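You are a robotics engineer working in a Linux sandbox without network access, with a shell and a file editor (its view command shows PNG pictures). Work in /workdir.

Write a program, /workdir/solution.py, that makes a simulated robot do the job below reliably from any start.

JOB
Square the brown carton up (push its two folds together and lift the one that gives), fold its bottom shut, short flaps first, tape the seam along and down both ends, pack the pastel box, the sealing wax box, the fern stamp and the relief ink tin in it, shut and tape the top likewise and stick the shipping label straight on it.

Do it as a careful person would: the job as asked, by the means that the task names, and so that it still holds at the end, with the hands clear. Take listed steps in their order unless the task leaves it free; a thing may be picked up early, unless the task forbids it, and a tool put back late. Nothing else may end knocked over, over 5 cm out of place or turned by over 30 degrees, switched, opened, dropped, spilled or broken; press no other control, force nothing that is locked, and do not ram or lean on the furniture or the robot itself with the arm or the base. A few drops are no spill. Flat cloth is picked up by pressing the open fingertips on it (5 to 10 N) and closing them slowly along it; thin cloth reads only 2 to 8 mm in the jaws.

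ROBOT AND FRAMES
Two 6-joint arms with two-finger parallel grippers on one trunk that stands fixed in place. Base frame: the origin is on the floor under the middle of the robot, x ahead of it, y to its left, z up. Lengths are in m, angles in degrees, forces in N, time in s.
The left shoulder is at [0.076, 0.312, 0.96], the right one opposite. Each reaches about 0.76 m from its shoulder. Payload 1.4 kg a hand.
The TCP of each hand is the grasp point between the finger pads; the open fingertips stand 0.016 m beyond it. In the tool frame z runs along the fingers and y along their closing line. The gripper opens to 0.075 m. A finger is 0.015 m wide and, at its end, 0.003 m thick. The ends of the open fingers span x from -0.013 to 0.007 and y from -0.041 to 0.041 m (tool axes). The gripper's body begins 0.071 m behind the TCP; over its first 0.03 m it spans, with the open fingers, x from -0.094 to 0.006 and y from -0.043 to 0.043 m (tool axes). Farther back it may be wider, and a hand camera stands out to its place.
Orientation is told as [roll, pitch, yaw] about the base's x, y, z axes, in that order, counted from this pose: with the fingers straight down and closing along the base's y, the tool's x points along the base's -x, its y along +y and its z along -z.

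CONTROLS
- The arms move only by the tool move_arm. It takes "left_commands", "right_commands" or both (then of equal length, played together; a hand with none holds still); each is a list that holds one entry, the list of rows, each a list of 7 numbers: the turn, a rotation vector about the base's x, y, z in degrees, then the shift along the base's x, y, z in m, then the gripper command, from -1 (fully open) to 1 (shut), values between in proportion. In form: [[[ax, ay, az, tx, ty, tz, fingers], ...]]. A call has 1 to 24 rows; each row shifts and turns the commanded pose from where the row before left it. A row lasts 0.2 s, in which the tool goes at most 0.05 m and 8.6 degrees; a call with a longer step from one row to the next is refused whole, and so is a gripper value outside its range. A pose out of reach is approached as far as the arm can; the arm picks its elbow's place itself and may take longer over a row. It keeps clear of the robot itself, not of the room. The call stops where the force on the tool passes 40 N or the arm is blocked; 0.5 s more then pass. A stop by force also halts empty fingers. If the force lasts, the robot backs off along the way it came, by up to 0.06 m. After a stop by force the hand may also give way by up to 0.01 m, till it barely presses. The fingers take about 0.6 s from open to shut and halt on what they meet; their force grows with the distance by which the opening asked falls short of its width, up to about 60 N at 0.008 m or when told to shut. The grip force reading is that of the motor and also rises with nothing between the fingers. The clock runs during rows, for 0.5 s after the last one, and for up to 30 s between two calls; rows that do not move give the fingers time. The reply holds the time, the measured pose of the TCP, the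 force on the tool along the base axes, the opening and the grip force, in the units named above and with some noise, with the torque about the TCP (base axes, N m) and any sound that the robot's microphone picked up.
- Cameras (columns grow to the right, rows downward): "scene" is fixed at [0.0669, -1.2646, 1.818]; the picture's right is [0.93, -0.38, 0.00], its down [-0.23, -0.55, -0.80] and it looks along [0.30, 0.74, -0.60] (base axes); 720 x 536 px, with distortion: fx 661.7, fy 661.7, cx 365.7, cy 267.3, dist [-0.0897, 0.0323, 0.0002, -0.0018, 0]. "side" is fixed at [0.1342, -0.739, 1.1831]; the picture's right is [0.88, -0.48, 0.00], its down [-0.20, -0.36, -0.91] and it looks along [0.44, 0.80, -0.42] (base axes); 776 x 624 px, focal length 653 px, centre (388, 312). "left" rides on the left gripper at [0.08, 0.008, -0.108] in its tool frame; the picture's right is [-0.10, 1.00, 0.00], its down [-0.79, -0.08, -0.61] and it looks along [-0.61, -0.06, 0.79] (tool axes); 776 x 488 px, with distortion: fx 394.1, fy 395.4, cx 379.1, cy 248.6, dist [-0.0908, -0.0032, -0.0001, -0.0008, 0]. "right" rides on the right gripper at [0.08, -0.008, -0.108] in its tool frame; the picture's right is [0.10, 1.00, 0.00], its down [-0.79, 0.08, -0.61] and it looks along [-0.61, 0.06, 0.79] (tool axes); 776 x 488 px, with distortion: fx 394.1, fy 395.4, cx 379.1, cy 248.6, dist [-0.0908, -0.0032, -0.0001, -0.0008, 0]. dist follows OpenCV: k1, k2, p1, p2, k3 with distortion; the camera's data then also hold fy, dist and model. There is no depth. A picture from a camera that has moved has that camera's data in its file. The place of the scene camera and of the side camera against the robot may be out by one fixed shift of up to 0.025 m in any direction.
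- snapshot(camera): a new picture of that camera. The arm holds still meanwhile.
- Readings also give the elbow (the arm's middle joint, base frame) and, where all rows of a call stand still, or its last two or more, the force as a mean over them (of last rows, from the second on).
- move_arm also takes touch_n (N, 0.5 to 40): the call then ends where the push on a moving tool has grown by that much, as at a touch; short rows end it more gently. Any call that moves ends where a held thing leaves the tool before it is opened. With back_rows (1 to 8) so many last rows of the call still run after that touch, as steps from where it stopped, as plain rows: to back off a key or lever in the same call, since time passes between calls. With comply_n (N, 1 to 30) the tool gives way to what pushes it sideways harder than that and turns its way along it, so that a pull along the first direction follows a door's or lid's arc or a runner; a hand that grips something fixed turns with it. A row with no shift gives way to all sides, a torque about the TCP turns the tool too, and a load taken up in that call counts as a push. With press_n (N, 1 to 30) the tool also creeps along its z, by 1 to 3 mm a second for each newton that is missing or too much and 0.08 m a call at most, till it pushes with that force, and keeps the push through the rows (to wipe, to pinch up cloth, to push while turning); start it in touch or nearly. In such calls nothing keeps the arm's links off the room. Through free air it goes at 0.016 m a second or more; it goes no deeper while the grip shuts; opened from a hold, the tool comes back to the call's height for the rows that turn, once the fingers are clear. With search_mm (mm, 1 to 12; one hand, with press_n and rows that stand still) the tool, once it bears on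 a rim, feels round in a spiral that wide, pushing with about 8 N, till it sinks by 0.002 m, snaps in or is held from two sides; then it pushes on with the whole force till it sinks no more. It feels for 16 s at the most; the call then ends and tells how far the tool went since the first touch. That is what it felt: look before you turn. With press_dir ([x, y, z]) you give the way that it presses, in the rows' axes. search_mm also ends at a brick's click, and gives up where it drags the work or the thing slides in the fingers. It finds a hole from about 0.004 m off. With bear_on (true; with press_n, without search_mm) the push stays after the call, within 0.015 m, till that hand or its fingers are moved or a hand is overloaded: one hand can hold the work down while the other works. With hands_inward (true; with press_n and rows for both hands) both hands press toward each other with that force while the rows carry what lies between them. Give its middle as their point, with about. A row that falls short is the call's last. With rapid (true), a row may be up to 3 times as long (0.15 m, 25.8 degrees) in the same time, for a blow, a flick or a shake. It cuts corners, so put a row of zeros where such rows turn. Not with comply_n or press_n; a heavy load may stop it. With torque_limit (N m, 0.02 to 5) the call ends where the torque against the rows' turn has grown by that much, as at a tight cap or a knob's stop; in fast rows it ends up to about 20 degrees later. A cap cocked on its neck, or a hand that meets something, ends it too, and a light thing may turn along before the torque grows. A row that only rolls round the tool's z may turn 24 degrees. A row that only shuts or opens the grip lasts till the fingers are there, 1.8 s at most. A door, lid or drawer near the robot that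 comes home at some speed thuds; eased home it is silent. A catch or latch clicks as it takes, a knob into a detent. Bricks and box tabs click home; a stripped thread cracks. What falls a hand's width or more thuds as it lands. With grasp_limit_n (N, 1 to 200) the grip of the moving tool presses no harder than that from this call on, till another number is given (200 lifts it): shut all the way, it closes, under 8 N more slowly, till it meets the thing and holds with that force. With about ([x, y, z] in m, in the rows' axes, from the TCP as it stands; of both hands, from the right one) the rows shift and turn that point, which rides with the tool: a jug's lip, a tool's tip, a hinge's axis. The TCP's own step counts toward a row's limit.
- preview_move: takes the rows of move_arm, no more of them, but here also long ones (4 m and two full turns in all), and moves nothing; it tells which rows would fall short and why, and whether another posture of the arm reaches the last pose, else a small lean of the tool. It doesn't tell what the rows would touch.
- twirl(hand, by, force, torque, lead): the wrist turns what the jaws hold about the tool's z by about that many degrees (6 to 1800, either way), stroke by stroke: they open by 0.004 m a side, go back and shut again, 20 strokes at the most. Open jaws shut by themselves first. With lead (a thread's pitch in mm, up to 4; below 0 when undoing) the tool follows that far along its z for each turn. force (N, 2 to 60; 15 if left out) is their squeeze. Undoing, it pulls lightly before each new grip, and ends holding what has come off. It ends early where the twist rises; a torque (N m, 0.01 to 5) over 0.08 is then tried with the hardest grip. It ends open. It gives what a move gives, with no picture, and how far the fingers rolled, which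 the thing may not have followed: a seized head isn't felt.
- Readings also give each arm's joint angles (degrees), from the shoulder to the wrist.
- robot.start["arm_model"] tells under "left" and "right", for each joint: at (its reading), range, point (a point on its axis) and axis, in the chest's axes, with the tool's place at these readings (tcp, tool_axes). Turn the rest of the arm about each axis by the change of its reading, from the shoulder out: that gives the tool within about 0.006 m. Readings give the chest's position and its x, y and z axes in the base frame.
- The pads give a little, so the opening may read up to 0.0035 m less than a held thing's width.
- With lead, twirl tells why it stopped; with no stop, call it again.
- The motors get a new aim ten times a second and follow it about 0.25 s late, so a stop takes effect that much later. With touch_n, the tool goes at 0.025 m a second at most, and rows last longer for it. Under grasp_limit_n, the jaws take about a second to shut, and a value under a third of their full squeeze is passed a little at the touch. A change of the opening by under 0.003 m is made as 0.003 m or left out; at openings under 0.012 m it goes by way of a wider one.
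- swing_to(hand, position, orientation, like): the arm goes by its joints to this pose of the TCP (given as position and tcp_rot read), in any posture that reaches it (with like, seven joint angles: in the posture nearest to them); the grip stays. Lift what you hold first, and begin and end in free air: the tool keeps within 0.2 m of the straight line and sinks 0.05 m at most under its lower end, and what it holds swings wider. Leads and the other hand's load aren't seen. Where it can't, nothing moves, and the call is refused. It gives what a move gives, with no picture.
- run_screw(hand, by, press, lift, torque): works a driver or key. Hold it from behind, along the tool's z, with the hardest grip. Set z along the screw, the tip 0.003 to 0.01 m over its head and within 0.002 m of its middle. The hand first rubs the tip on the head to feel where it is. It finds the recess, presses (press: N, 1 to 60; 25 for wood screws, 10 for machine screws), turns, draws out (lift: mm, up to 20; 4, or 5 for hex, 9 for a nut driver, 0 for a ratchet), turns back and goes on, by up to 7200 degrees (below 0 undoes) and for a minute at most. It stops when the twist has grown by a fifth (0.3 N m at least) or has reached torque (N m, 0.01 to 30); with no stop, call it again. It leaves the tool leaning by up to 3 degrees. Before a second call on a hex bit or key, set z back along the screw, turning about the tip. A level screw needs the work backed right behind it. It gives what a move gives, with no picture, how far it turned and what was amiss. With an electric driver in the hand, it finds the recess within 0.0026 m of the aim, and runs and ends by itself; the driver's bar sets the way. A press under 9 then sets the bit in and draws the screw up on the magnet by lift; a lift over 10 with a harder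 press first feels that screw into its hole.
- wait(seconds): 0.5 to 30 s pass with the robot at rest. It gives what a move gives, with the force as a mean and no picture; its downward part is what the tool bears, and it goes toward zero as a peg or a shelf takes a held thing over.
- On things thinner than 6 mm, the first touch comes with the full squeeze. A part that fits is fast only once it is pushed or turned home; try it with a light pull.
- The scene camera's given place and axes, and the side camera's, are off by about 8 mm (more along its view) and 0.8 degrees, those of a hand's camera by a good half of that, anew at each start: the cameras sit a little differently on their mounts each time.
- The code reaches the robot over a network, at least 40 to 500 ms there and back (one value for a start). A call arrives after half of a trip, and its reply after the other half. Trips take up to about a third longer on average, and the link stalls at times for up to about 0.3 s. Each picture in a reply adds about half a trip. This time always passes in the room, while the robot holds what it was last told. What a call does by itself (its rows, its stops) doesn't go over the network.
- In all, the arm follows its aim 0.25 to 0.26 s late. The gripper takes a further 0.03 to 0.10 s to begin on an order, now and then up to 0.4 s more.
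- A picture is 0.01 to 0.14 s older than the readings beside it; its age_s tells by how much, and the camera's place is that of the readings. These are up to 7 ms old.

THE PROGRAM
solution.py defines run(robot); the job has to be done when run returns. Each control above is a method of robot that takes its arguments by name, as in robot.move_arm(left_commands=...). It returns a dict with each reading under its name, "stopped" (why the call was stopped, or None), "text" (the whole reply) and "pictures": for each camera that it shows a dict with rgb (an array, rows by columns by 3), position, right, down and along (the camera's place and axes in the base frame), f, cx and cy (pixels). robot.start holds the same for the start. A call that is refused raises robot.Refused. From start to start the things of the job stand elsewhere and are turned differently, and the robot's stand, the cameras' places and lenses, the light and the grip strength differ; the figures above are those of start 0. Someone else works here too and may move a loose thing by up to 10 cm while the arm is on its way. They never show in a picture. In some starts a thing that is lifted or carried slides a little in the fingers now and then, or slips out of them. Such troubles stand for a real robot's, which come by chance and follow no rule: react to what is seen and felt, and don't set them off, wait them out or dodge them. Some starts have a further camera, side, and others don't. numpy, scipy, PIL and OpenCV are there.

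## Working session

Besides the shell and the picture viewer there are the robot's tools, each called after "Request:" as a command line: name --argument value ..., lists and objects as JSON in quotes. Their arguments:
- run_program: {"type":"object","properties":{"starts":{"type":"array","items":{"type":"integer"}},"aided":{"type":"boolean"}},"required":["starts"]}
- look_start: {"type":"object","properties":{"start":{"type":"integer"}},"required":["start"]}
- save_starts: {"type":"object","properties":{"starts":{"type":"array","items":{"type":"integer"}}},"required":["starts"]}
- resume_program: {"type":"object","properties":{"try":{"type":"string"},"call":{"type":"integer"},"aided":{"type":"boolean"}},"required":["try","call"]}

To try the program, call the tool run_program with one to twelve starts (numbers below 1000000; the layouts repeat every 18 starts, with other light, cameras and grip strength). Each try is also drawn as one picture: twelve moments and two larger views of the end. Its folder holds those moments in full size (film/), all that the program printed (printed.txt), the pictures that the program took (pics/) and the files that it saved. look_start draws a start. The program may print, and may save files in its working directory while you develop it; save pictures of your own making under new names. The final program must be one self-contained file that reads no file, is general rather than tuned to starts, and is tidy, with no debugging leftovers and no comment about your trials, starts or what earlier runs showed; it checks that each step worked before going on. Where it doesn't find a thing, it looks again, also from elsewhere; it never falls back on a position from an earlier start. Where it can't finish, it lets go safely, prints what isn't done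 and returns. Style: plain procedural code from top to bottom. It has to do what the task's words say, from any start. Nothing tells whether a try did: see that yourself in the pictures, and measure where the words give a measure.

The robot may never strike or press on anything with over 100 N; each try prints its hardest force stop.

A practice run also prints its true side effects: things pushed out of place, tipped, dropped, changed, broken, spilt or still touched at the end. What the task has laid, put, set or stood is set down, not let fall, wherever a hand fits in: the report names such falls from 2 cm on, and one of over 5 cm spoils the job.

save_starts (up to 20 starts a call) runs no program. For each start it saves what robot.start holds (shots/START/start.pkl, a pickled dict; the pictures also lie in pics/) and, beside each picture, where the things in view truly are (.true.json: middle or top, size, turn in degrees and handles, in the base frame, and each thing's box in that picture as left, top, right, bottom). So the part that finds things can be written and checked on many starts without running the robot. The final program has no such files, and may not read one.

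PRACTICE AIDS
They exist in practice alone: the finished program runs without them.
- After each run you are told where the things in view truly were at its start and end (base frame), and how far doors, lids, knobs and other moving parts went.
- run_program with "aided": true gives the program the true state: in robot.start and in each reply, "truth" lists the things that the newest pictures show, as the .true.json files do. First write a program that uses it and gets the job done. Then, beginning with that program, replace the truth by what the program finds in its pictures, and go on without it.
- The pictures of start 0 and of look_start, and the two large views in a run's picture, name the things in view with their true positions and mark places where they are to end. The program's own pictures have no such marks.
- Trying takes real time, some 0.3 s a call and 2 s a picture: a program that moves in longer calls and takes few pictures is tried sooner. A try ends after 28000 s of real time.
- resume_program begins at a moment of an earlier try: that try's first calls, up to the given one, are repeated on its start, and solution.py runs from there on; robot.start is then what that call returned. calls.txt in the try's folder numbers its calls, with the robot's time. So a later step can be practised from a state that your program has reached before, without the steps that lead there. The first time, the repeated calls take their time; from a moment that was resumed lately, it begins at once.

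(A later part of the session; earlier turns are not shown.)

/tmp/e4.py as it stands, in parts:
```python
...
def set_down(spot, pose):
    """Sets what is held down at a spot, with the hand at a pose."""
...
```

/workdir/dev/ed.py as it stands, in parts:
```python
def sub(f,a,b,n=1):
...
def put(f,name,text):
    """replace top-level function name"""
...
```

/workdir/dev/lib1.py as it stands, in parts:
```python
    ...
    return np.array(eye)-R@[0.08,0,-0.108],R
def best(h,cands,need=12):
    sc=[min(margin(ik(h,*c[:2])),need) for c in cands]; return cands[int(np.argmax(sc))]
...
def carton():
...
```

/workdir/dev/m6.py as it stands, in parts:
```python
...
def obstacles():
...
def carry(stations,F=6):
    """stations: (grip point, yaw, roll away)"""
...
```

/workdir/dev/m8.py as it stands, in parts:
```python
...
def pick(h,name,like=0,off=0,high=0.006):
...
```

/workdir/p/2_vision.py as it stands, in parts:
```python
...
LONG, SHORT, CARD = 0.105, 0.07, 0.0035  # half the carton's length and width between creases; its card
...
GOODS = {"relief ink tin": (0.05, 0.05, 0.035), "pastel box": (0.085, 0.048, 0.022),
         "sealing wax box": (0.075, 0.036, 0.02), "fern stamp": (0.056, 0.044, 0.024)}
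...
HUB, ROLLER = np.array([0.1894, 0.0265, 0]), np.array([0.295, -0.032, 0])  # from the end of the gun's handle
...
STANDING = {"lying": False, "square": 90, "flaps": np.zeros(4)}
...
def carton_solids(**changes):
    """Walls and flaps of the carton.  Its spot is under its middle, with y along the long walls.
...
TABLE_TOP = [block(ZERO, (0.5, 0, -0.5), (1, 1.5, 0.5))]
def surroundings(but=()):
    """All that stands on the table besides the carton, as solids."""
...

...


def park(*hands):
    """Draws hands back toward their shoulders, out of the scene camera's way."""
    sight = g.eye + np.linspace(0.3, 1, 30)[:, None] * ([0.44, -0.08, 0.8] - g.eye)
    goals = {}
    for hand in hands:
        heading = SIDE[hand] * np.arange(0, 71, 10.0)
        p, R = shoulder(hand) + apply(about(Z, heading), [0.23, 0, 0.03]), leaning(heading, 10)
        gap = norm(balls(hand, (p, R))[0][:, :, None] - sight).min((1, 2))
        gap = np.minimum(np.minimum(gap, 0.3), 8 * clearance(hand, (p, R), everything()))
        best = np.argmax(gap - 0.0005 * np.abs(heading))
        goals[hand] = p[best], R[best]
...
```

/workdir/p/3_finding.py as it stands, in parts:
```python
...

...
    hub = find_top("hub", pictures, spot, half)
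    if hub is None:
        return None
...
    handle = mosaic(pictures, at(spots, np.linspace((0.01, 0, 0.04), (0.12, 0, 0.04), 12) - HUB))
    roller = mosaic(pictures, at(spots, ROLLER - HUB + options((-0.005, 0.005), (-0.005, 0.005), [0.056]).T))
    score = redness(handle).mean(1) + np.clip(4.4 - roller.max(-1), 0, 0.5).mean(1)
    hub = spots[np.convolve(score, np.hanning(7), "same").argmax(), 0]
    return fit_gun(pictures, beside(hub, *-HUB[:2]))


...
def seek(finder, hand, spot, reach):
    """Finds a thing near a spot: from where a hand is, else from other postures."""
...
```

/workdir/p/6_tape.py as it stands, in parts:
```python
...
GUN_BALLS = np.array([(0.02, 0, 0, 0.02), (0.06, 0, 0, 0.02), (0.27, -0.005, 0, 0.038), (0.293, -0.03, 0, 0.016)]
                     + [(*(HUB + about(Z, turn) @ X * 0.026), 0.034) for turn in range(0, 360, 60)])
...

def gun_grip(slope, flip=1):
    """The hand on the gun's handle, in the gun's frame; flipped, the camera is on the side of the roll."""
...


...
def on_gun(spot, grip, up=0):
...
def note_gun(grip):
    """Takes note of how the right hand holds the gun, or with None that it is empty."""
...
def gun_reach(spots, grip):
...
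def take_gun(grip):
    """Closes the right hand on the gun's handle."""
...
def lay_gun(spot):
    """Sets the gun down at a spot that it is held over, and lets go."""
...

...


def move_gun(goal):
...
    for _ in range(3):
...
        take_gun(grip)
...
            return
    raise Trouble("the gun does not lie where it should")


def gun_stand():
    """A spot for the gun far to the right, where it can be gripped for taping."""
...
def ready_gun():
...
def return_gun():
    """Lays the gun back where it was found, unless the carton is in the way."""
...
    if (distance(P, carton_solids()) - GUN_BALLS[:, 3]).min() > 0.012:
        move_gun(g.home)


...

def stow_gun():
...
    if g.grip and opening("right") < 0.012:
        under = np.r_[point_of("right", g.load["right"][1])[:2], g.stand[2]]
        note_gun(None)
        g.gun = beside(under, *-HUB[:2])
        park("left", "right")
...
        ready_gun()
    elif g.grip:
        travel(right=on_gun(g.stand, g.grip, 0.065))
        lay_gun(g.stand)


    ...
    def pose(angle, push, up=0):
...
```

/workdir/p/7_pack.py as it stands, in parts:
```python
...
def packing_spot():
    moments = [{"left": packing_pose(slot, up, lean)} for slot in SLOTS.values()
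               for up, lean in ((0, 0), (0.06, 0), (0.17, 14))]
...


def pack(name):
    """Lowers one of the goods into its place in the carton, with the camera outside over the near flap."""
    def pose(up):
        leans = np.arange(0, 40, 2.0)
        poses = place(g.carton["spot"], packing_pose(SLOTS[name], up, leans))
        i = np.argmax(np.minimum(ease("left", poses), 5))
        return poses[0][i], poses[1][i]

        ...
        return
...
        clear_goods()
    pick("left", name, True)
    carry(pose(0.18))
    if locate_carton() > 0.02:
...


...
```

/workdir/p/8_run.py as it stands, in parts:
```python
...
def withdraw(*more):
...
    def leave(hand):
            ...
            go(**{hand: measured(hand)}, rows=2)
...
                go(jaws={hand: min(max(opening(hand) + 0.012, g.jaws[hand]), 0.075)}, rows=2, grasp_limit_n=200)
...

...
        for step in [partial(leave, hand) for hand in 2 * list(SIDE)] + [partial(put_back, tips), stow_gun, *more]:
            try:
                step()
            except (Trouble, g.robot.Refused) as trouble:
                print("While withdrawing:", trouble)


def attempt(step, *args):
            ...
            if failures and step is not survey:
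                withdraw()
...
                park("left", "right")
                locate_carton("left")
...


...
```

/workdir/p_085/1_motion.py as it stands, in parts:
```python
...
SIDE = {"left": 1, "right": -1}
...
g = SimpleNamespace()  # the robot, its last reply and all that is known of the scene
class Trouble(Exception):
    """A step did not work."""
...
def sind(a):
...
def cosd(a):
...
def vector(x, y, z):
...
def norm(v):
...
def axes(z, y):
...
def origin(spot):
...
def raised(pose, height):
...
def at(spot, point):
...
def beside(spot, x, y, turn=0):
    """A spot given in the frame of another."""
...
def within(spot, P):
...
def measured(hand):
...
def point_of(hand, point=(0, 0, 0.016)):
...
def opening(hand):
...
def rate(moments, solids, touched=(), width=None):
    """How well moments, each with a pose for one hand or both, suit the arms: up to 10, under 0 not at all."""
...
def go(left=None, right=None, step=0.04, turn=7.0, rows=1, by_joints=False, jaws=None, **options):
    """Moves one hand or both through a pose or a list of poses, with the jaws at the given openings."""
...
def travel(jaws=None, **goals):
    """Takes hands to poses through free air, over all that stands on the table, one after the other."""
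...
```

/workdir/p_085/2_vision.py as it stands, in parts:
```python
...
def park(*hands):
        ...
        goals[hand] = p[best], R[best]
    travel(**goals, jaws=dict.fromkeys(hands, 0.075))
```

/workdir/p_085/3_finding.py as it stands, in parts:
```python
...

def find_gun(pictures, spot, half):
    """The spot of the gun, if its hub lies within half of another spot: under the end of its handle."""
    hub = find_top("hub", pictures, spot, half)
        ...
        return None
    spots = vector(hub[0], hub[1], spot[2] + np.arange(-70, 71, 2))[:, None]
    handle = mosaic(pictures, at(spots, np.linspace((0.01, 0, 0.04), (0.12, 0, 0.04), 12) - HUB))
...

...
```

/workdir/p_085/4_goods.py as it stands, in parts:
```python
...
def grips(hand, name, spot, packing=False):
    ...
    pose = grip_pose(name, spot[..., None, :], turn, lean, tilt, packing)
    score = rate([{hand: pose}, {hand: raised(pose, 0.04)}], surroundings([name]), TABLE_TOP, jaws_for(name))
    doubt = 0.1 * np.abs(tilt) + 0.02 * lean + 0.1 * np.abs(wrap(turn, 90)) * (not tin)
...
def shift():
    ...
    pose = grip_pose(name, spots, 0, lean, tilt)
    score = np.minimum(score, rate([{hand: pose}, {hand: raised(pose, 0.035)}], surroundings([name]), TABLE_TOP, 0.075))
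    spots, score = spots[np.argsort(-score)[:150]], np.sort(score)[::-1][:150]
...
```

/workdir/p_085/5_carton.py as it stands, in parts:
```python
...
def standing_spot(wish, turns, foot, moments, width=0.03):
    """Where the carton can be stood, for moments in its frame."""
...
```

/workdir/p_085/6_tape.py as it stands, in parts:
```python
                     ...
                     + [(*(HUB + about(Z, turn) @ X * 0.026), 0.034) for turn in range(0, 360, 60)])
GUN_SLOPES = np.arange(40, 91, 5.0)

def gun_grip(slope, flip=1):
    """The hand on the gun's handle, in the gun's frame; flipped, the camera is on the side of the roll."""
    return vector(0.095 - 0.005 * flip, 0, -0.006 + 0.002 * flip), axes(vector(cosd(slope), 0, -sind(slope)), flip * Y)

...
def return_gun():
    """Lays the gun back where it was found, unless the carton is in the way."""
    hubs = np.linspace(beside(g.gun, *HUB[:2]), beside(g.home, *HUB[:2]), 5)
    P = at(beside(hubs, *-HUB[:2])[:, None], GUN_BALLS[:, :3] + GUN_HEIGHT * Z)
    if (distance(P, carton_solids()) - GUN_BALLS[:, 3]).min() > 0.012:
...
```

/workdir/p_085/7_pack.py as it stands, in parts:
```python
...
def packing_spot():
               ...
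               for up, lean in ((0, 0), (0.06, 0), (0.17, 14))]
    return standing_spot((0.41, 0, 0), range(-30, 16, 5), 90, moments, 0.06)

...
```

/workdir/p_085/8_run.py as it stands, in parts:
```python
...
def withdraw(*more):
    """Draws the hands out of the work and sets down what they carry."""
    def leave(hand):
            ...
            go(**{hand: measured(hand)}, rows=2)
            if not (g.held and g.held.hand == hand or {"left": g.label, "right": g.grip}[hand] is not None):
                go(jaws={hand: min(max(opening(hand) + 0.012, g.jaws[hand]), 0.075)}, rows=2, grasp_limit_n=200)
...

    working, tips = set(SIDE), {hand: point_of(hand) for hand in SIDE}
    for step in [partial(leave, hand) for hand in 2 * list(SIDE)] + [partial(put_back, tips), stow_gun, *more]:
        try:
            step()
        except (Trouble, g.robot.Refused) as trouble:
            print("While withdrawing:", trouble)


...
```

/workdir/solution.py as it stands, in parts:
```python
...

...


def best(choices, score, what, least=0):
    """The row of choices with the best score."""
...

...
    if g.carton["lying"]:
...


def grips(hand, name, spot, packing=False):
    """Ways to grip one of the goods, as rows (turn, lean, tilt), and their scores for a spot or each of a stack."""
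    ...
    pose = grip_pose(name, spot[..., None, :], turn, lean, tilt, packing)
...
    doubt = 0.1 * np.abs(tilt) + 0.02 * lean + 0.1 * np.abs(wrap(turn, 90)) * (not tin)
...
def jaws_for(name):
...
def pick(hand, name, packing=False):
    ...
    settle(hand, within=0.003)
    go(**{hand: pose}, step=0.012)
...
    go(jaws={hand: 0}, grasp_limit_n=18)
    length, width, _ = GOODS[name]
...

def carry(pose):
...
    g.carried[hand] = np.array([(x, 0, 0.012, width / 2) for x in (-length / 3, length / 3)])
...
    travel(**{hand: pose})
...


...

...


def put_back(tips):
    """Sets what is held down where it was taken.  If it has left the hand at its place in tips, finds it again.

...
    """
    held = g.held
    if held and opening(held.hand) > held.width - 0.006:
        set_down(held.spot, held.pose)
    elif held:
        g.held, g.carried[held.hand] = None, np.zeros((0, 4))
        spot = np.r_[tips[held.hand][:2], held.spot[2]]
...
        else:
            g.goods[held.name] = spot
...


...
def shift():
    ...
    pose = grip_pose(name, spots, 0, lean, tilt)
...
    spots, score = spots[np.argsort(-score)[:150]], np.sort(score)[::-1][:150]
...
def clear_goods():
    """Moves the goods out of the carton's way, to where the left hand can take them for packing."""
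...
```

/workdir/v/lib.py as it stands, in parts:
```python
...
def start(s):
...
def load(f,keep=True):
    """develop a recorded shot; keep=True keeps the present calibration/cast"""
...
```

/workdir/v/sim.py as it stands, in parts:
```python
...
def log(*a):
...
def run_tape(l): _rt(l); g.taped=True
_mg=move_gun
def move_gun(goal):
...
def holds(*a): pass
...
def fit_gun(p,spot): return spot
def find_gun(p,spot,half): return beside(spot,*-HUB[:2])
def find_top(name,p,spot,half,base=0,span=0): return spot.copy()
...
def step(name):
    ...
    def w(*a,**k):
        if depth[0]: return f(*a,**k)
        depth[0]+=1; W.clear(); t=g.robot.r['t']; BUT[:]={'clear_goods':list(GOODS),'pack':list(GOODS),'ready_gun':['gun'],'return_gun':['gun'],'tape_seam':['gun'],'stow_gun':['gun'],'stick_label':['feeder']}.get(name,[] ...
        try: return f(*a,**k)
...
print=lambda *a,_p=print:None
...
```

View /workdir/view/t2.jpg

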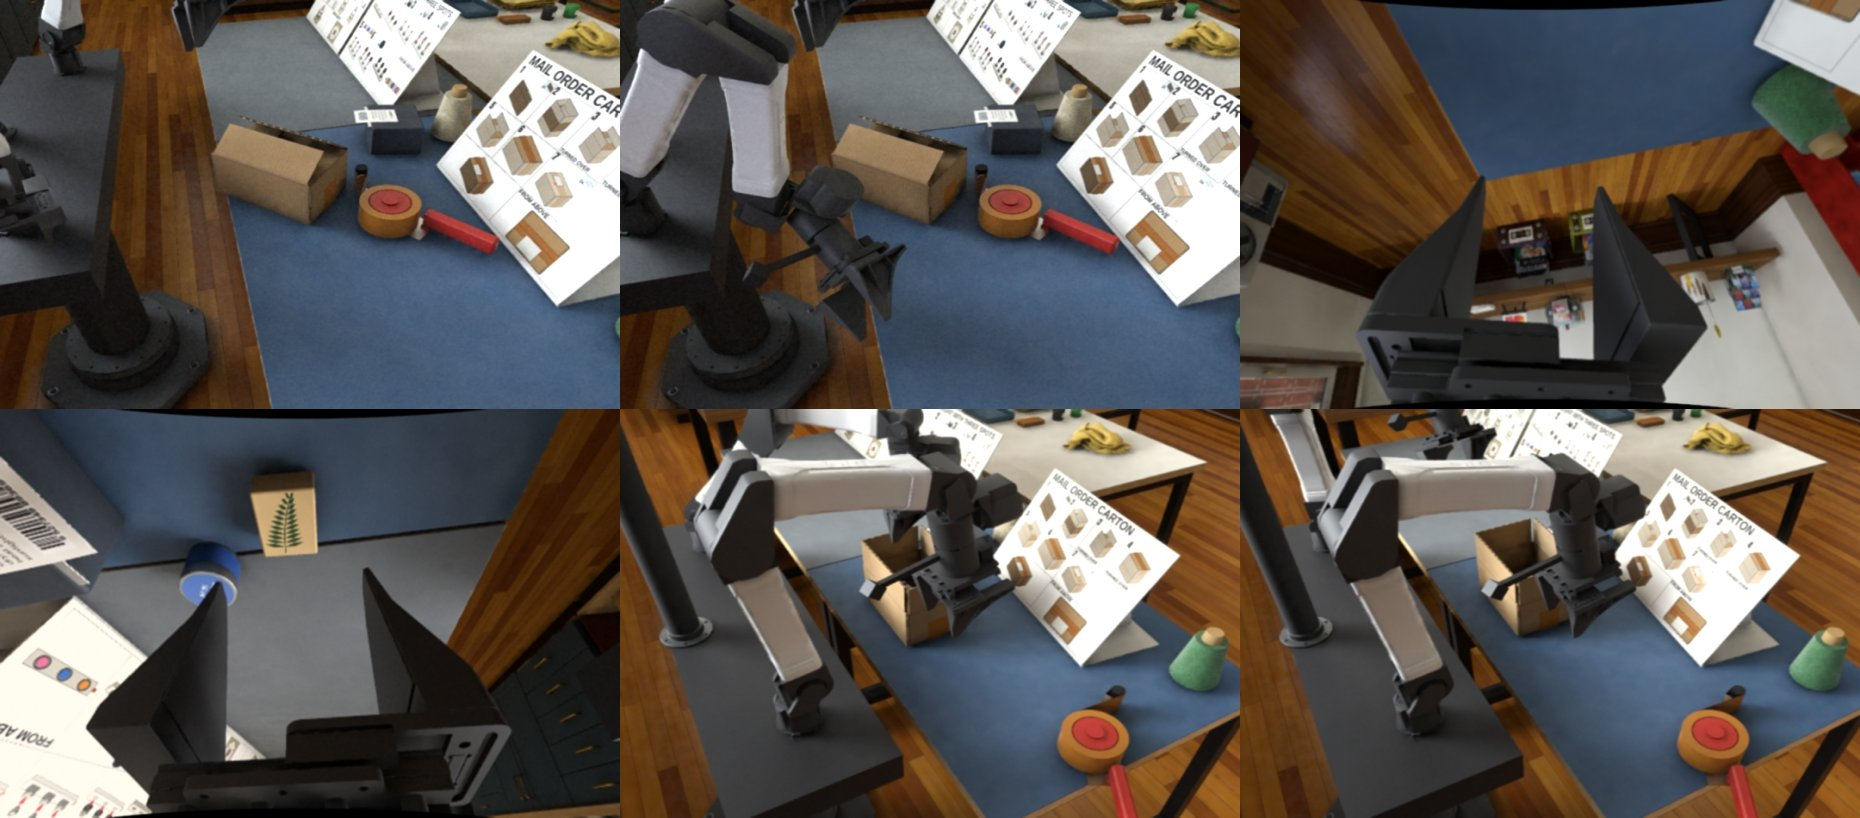

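```bash
cd /workdir; cp -r p p_085; grep -n "^STANDING\|^LYING\|^FLAT" -A1 p/2_vision.py; cat > /tmp/e.py <<'E'
exec(open('/workdir/dev/ed.py').read())
# goods
sub(4,'''def grips(hand''','''def obstacles(name, packing=False):
    """What a hand has to keep clear of at one of the goods: for packing, the carton too, stood up already or not."""
    if g.carton["lying"]:
        return surroundings([name]) + packing * carton_solids(**STANDING, foot=90, spot=PACKING_PLACE)
    return surroundings([name]) + carton_solids()


def grips(hand''')
sub(4,'''    score = rate([{hand: pose}, {hand: raised(pose, 0.04)}], surroundings([name]), TABLE_TOP, jaws_for(name))''',
'''    score = rate([{hand: pose}, {hand: raised(pose, 0.04)}], obstacles(name, packing), TABLE_TOP, jaws_for(name))''')
sub(4,'''{hand: raised(pose, 0.035)}], surroundings([name]), TABLE_TOP, 0.075))''','''{hand: raised(pose, 0.035)}], obstacles(name), TABLE_TOP, 0.075))''')
sub(4,'''def best(''','''PACKING_PLACE = np.array([0.41, 0, 0])


def best(''')
sub(7,'standing_spot((0.41, 0, 0), ','standing_spot(PACKING_PLACE, ')
sub(4,'''    go(**{hand: pose}, step=0.012)
    go(jaws''','''    go(**{hand: pose}, step=0.012)
    if norm(measured(hand)[0] - pose[0]) > 0.016:
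        raise Trouble("the hand does not get down to the " + name)
    go(jaws''')
put(4,'carry','''def carry(pose):
    """Takes what is held through free air, and sees that it comes along."""
    (length, width, _), hand = GOODS[g.held.name], g.held.hand
    g.carried[hand] = np.array([(x, 0, 0.012, width / 2) for x in (-length / 3, length / 3)])
    holds(hand, g.held.width - 0.006, 1)
    travel(**{hand: pose})
    holds(hand, g.held.width - 0.006, 1)
''')
put(4,'put_back','''def in_carton(spot):
    return not g.carton["lying"] and (np.abs(within(g.carton["spot"], origin(spot))[:2]) < (SHORT, LONG)).all()


def put_back(tips):
    """Sets what is held down where it was taken.  If it has left the hand at its place in tips, finds it again.

    What was lost over the carton has fallen into it, unless it is seen on the table.
    """
    held = g.held
    if held and opening(held.hand) > held.width - 0.006:
        set_down(held.spot, held.pose)
    elif held:
        g.held, g.carried[held.hand] = None, np.zeros((0, 4))
        spot = np.r_[tips[held.hand][:2], held.spot[2]]
        if in_carton(spot):
            spot = (spot + held.spot) / 2
        else:
            g.goods[held.name] = spot
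        g.goods[held.name] = spot = seek(partial(find_top, held.name), held.hand, spot, 0.13)
        if in_carton(spot):
            del g.goods[held.name]
''')
sub(7,'''    pick("left", name, True)
''','''    if grips("left", name, g.goods[name], True)[1].max() < 0:
        clear_goods()
    pick("left", name, True)
''')
# a hand keeps what it has
sub(2,'''def park(''','''def loaded(hand):
    return bool(g.held and g.held.hand == hand) or {"left": g.label, "right": g.grip}[hand] is not None


def park(''')
sub(2,'jaws=dict.fromkeys(hands, 0.075))','jaws={hand: 0.075 for hand in hands if not loaded(hand)})')
sub(8,'''if not (g.held and g.held.hand == hand or {"left": g.label, "right": g.grip}[hand] is not None):''','if not loaded(hand):')
sub(8,'''    working, tips = set(SIDE), {hand: point_of(hand) for hand in SIDE}
    for step in [partial(leave, hand) for hand in 2 * list(SIDE)] + [partial(put_back, tips), stow_gun, *more]:
        try:
            step()
        except (Trouble, g.robot.Refused) as trouble:
            print("While withdrawing:", trouble)
''','''    working = set(SIDE)
    for _ in range(2):
        tips = {hand: point_of(hand) for hand in SIDE}
        for step in [partial(leave, hand) for hand in 2 * list(SIDE)] + [partial(put_back, tips), stow_gun, *more]:
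            try:
                step()
            except (Trouble, g.robot.Refused) as trouble:
                print("While withdrawing:", trouble)
''')
sub(8,'''"""Draws the hands out of the work and sets down what they carry."""''','''"""Draws the hands out of the work and sets down what they carry; what fails is tried once more."""''')
sub(8,'''                withdraw()
                park(''','''                withdraw()
                if g.held or g.grip:
                    raise Trouble("a hand could not be emptied")
                park(''')
# the gun
sub(3,'''def find_gun(pictures, spot, half):
    """The spot of the gun, if its hub lies within half of another spot: under the end of its handle."""''',
'''def find_gun(pictures, spot, half, span=70):
    """The spot of the gun, under the end of its handle, if its hub is within half and a span of turn of another."""''')
sub(3,'np.arange(-70, 71, 2)','np.arange(-span, span + 1, 2)')
sub(6,'GUN_SLOPES = np.arange(40, 91, 5.0)','GUN_SLOPES = np.arange(40, 146, 5.0)')
sub(6,'''    return vector(0.095 - 0.005 * flip, 0, -0.006 + 0.002 * flip), axes(vector(cosd(slope), 0, -sind(slope)), flip * Y)''',
'''    along = np.interp(slope, (90, 145), (0.095, 0.06)) - 0.005 * flip
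    return vector(along, 0, -0.006 + 0.002 * flip), axes(vector(cosd(slope), 0, -sind(slope)), flip * Y)''')
put(6,'move_gun','''def gun_way(start, goal, count):
    """Spots of the gun between two others, with its hub on a straight line."""
    return beside(np.linspace(beside(start, *HUB[:2]), beside(goal, *HUB[:2]), count), *-HUB[:2])


def move_gun(goal):
    """Lays the gun down elsewhere; if no one grip reaches all the way, it takes a new one on the way."""
    for _ in range(3):
        way = gun_way(g.gun, goal, 7)
        scores = np.minimum.accumulate(gun_reach(way[:, None], gun_grip(GUN_SLOPES)))
        scores -= 0.1 * np.abs(GUN_SLOPES - 70)
        last = max(1, (scores.max(1) >= -6).sum() - 1)
        grip = gun_grip(best(GUN_SLOPES, scores[last] - 3 * (GUN_SLOPES > 90), "move the gun", -10))
        take_gun(grip)
        go(right=[on_gun(spot, grip, 0.025) for spot in gun_way(g.stand, way[last], 4)], step=0.015, turn=5)
        lay_gun(way[last])
        g.gun = seek(find_gun, "right", beside(g.gun, *HUB[:2]), 0.1)
        if norm((g.gun - goal) * [1, 1, 0.002]) < 0.035:
            return
    raise Trouble("the gun does not lie where it should")
''')
sub(6,'''    hubs = np.linspace(beside(g.gun, *HUB[:2]), beside(g.home, *HUB[:2]), 5)
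    P = at(beside(hubs, *-HUB[:2])[:, None], GUN_BALLS''','''    P = at(gun_way(g.gun, g.home, 5)[:, None], GUN_BALLS''')
put(6,'stow_gun','''def stow_gun():
    """Lays the gun down where it was taken; if it has left the hand, finds it and lays it ready again."""
    if g.grip and opening("right") < 0.012:
        under = np.r_[point_of("right", g.load["right"][1])[:2], g.stand[2]]
        note_gun(None)
        g.gun = beside(under, *-HUB[:2])
        park("left", "right")
        g.gun = seek(partial(find_gun, span=180), "right", under, 0.2)
        ready_gun()
    elif g.grip:
        travel(right=on_gun(g.stand, g.grip, 0.065))
        lay_gun(g.stand)
''')
E
python3 /tmp/e.py; dev/mk final; python3 dev/lint.py; sed -i 's/def find_gun(p,spot,half)/def find_gun(p,spot,half,span=0)/' v/sim.py
cat > /tmp/a.py <<'E'
exec(open('/workdir/v/lib.py').read())
start(0); D=SimpleNamespace(); log=lambda *a:None
pics=[load(f'/workdir/runs/085_start75/shot{n:03d}.pkl',False) for n in (155,156,157,158,159)]
t=time.time(); s=find_gun(pics,np.array([0.6,-0.5,13]),(0.4,0.4),180); print(s,time.time()-t, find_gun(pics[-1:],np.array([0.6,-0.5,13]),(0.4,0.4),180))
g.gun=s; goal=gun_stand(); print(goal,g.board)
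way=gun_way(s,goal,7); print(GUN_SLOPES); print(gun_reach(way[:,None],gun_grip(GUN_SLOPES)).round(0))
print(gun_reach(way[:3,None],gun_grip(GUN_SLOPES,-1)).round(0))
for run in sorted(glob.glob('/workdir/runs/08[45]_start*')):
    out=[]
    for l in open(run+'/log.txt'):
        if l.startswith('==') and ' pack ' in l:
            n=int(l.split()[1]); name=l.split(' pack ')[1].split(' t=')[0]; g.__dict__.update(pickle.load(open(f'{run}/mark{n:02d}.pkl','rb'))[3])
            if name not in g.goods: continue
            w,a=grips('left',name,g.goods[name],True); c=g.carton; g.carton={**c,'spot':np.array([3.,3,0])}; b=grips('left',name,g.goods[name],True)[1]; g.carton=c
            out.append(f'{name[:4]} {b.max():.0f}->{a.max():.0f}({a[b.argmax()]:.0f})')
    print(run[-7:],*out,c['spot'] if out else '')
E
python3 /tmp/a.py
```

```text
14:FLAT = {"lying": True, "square": 2, "foot": 0, "flaps": np.zeros(4)}
15:LYING = {**FLAT, "square": 90}
16:STANDING = {"lying": False, "square": 90, "flaps": np.zeros(4)}
17-
unused globals []
long []
2367 lines
[  0.765  -0.426 126.231] 1.6509900093078613 [  0.765  -0.426 126.15 ]
[ 0.309 -0.72  15.   ] [ 0.772 -0.724  0.   ]
[ 40.  45.  50.  55.  60.  65.  70.  75.  80.  85.  90.  95. 100. 105. 110. 115. 120. 125. 130. 135. 140. 145.]
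[[-34. -29. -25. -24. -24. -24. -24. -24. -24. -24. -24. -24. -24. -24. -24. -24. -24. -24. -24. -24. -18. -19.]
 [-29. -25. -24. -24. -24. -24. -24. -24. -24. -24. -24. -24. -24. -24. -24. -24. -24. -24. -24. -16. -12. -10.]
 [-24. -24. -24. -24. -24. -24. -24. -24. -24. -24. -24. -24. -24. -24. -24. -24. -24. -24. -24. -24. -23. -22.]
 [-24. -24. -24. -24. -24. -24. -24. -24. -24. -24. -24. -24. -24. -24. -24. -24. -24. -24. -24. -24. -24. -24.]
 [-24. -24. -24. -24. -24. -24. -24. -24. -24. -24. -24. -24. -24. -24. -24. -24. -24. -24. -24. -24. -24. -24.]
 [  2.   2.   1.   1.  -0.  -2.  -3.  -6.  -9. -13. -22. -24. -24. -24. -24. -24. -24. -24. -24. -24. -24. -24.]
 [  8.  10.  10.  10.  10.   7.   4.   0.  -5. -12. -24. -24. -24. -24. -24. -24. -24. -24. -24. -24. -24. -25.]]
[[-29. -25. -24. -24. -24. -24. -24. -24. -24. -24. -24. -24. -24. -24. -24. -24. -24. -24. -24. -24. -24. -24.]
 [-25. -24. -24. -24. -24. -24. -24. -24. -24. -24. -24. -24. -24. -24. -24. -24. -24. -24. -24. -24. -24. -14.]
 [-24. -24. -24. -24. -24. -24. -24. -24. -24. -24. -24. -24. -24. -24. -24. -24. -24. -24. -24. -24. -22. -13.]]
start73 past 8->8(8) seal 8->8(8) fern 8->8(8) reli 8->8(8) [0.41  0.011 1.029]
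start81 past 8->8(8) seal 8->8(8) fern 8->8(8) reli 8->8(8) [0.391 0.008 4.058]
start85 
start87 past 8->8(8) seal 7->7(7) fern 8->8(8) reli 8->8(8) [ 0.36  -0.015 -0.238]
start88 past 8->8(8) seal 7->7(7) fern 8->8(8) reli 8->8(8) [ 0.364 -0.026 16.022]
start74 past 8->8(8) seal 8->8(8) fern 8->8(8) reli 8->8(8) [ 0.423  0.017 -2.787]
start75 past 8->6(5) seal 8->8(8) fern 8->8(7) reli 8->8(8) [ 0.45   0.034 -3.019]
start77 past 8->8(8) seal 8->8(8) fern 8->8(-9) reli 8->8(8) [ 0.407  0.051 -1.921]
start83 past 8->8(8) seal 8->8(8) fern 8->8(8) reli 8->8(8) [ 0.361 -0.014  9.591]
```

```bash
cd /workdir; ls; ls p p_085; diff -r p p_085 | head -400; nproc
```

```text
__pycache__
deadline
dev
p
p_070
p_073
p_074pre
p_076
p_078
p_080
p_081
p_083
p_084
p_085
pics
runs
shots
solution.py
start0
v
view
x
p:
1_motion.py
2_vision.py
3_finding.py
4_goods.py
5_carton.py
6_tape.py
7_pack.py
8_run.py
9_dev.py

p_085:
1_motion.py
2_vision.py
3_finding.py
4_goods.py
5_carton.py
6_tape.py
7_pack.py
8_run.py
9_dev.py
diff -r p/2_vision.py p_085/2_vision.py
348,351d347
< def loaded(hand):
<     return bool(g.held and g.held.hand == hand) or {"left": g.label, "right": g.grip}[hand] is not None
< 
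< 
363c359
<     travel(**goals, jaws={hand: 0.075 for hand in hands if not loaded(hand)})
---
>     travel(**goals, jaws=dict.fromkeys(hands, 0.075))
diff -r p/3_finding.py p_085/3_finding.py
155,156c155,156
< def find_gun(pictures, spot, half, span=70):
<     """The spot of the gun, under the end of its handle, if its hub is within half and a span of turn of another."""
---
> def find_gun(pictures, spot, half):
>     """The spot of the gun, if its hub lies within half of another spot: under the end of its handle."""
160c160
<     spots = vector(hub[0], hub[1], spot[2] + np.arange(-span, span + 1, 2))[:, None]
---
>     spots = vector(hub[0], hub[1], spot[2] + np.arange(-70, 71, 2))[:, None]
diff -r p/4_goods.py p_085/4_goods.py
5,7d4
< PACKING_PLACE = np.array([0.41, 0, 0])
< 
< 
25,31d21
< def obstacles(name, packing=False):
<     """What a hand has to keep clear of at one of the goods: for packing, the carton too, stood up already or not."""
<     if g.carton["lying"]:
<         return surroundings([name]) + packing * carton_solids(**STANDING, foot=90, spot=PACKING_PLACE)
<     return surroundings([name]) + carton_solids()
< 
< 
42c32
<     score = rate([{hand: pose}, {hand: raised(pose, 0.04)}], obstacles(name, packing), TABLE_TOP, jaws_for(name))
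---
>     score = rate([{hand: pose}, {hand: raised(pose, 0.04)}], surroundings([name]), TABLE_TOP, jaws_for(name))
74,75d63
<     if norm(measured(hand)[0] - pose[0]) > 0.016:
<         raise Trouble("the hand does not get down to the " + name)
91,96c79,82
<     """Takes what is held through free air, and sees that it comes along."""
<     (length, width, _), hand = GOODS[g.held.name], g.held.hand
<     g.carried[hand] = np.array([(x, 0, 0.012, width / 2) for x in (-length / 3, length / 3)])
<     holds(hand, g.held.width - 0.006, 1)
<     travel(**{hand: pose})
<     holds(hand, g.held.width - 0.006, 1)
---
>     """Takes what is held through free air."""
>     length, width, _ = GOODS[g.held.name]
>     g.carried[g.held.hand] = np.array([(x, 0, 0.012, width / 2) for x in (-length / 3, length / 3)])
>     travel(**{g.held.hand: pose})
117,120d102
< def in_carton(spot):
<     return not g.carton["lying"] and (np.abs(within(g.carton["spot"], origin(spot))[:2]) < (SHORT, LONG)).all()
< 
< 
122,125c104
<     """Sets what is held down where it was taken.  If it has left the hand at its place in tips, finds it again.
< 
<     What was lost over the carton has fallen into it, unless it is seen on the table.
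<     """
---
>     """Sets what is held down where it was taken.  If it has left the hand at its place in tips, finds it again."""
131,138c110,112
<         spot = np.r_[tips[held.hand][:2], held.spot[2]]
<         if in_carton(spot):
<             spot = (spot + held.spot) / 2
<         else:
<             g.goods[held.name] = spot
<         g.goods[held.name] = spot = seek(partial(find_top, held.name), held.hand, spot, 0.13)
<         if in_carton(spot):
<             del g.goods[held.name]
---
>         if g.carton["lying"] or (np.abs(within(g.carton["spot"], tips[held.hand])[:2]) > (0.06, 0.095)).any():
>             g.goods[held.name] = spot = np.r_[tips[held.hand][:2], held.spot[2]]
>             g.goods[held.name] = seek(partial(find_top, held.name), held.hand, spot, 0.13)
166c140
<     score = np.minimum(score, rate([{hand: pose}, {hand: raised(pose, 0.035)}], obstacles(name), TABLE_TOP, 0.075))
---
>     score = np.minimum(score, rate([{hand: pose}, {hand: raised(pose, 0.035)}], surroundings([name]), TABLE_TOP, 0.075))
diff -r p/6_tape.py p_085/6_tape.py
7c7
< GUN_SLOPES = np.arange(40, 146, 5.0)
---
> GUN_SLOPES = np.arange(40, 91, 5.0)
12,13c12
<     along = np.interp(slope, (90, 145), (0.095, 0.06)) - 0.005 * flip
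<     return vector(along, 0, -0.006 + 0.002 * flip), axes(vector(cosd(slope), 0, -sind(slope)), flip * Y)
---
>     return vector(0.095 - 0.005 * flip, 0, -0.006 + 0.002 * flip), axes(vector(cosd(slope), 0, -sind(slope)), flip * Y)
71,75d69
< def gun_way(start, goal, count):
<     """Spots of the gun between two others, with its hub on a straight line."""
<     return beside(np.linspace(beside(start, *HUB[:2]), beside(goal, *HUB[:2]), count), *-HUB[:2])
< 
< 
77,90c71,81
<     """Lays the gun down elsewhere; if no one grip reaches all the way, it takes a new one on the way."""
<     for _ in range(3):
<         way = gun_way(g.gun, goal, 7)
<         scores = np.minimum.accumulate(gun_reach(way[:, None], gun_grip(GUN_SLOPES)))
<         scores -= 0.1 * np.abs(GUN_SLOPES - 70)
<         last = max(1, (scores.max(1) >= -6).sum() - 1)
<         grip = gun_grip(best(GUN_SLOPES, scores[last] - 3 * (GUN_SLOPES > 90), "move the gun", -10))
<         take_gun(grip)
<         go(right=[on_gun(spot, grip, 0.025) for spot in gun_way(g.stand, way[last], 4)], step=0.015, turn=5)
<         lay_gun(way[last])
<         g.gun = seek(find_gun, "right", beside(g.gun, *HUB[:2]), 0.1)
<         if norm((g.gun - goal) * [1, 1, 0.002]) < 0.035:
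<             return
<     raise Trouble("the gun does not lie where it should")
---
>     """Lays the gun down elsewhere."""
>     score = gun_reach(np.linspace(g.gun, goal, 3)[:, None], gun_grip(GUN_SLOPES)).min(0)
>     grip = gun_grip(best(GUN_SLOPES, score - 0.1 * np.abs(GUN_SLOPES - 70), "move the gun", -6))
>     hub = beside(g.gun, *HUB[:2])
>     take_gun(grip)
>     go(right=[on_gun(beside(spot, *-HUB[:2]), grip, 0.025) for spot in np.linspace(hub, beside(goal, *HUB[:2]), 4)],
>        step=0.015, turn=5)
>     lay_gun(goal)
>     g.gun = seek(find_gun, "right", beside(goal, *HUB[:2]), 0.1)
>     if norm((g.gun - goal) * [1, 1, 0.002]) > 0.035:
>         raise Trouble("the gun does not lie where it should")
163c154,155
<     P = at(gun_way(g.gun, g.home, 5)[:, None], GUN_BALLS[:, :3] + GUN_HEIGHT * Z)
---
>     hubs = np.linspace(beside(g.gun, *HUB[:2]), beside(g.home, *HUB[:2]), 5)
>     P = at(beside(hubs, *-HUB[:2])[:, None], GUN_BALLS[:, :3] + GUN_HEIGHT * Z)
178c170
<     """Lays the gun down where it was taken; if it has left the hand, finds it and lays it ready again."""
---
>     """Lays the gun down where it was taken, or finds it if it has left the hand."""
183,185c175
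<         park("left", "right")
<         g.gun = seek(partial(find_gun, span=180), "right", under, 0.2)
<         ready_gun()
---
>         g.gun = seek(find_gun, "right", under, 0.13)
diff -r p/7_pack.py p_085/7_pack.py
16c16
<     return standing_spot(PACKING_PLACE, range(-30, 16, 5), 90, moments, 0.06)
---
>     return standing_spot((0.41, 0, 0), range(-30, 16, 5), 90, moments, 0.06)
29,30d28
<     if grips("left", name, g.goods[name], True)[1].max() < 0:
<         clear_goods()
diff -r p/8_run.py p_085/8_run.py
6c6
<     """Draws the hands out of the work and sets down what they carry; what fails is tried once more."""
---
>     """Draws the hands out of the work and sets down what they carry."""
10c10
<             if not loaded(hand):
---
>             if not (g.held and g.held.hand == hand or {"left": g.label, "right": g.grip}[hand] is not None):
17,24c17,22
<     working = set(SIDE)
<     for _ in range(2):
<         tips = {hand: point_of(hand) for hand in SIDE}
<         for step in [partial(leave, hand) for hand in 2 * list(SIDE)] + [partial(put_back, tips), stow_gun, *more]:
<             try:
<                 step()
<             except (Trouble, g.robot.Refused) as trouble:
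<                 print("While withdrawing:", trouble)
---
>     working, tips = set(SIDE), {hand: point_of(hand) for hand in SIDE}
>     for step in [partial(leave, hand) for hand in 2 * list(SIDE)] + [partial(put_back, tips), stow_gun, *more]:
>         try:
>             step()
>         except (Trouble, g.robot.Refused) as trouble:
>             print("While withdrawing:", trouble)
33,34d30
<                 if g.held or g.grip:
<                     raise Trouble("a hand could not be emptied")
2
```

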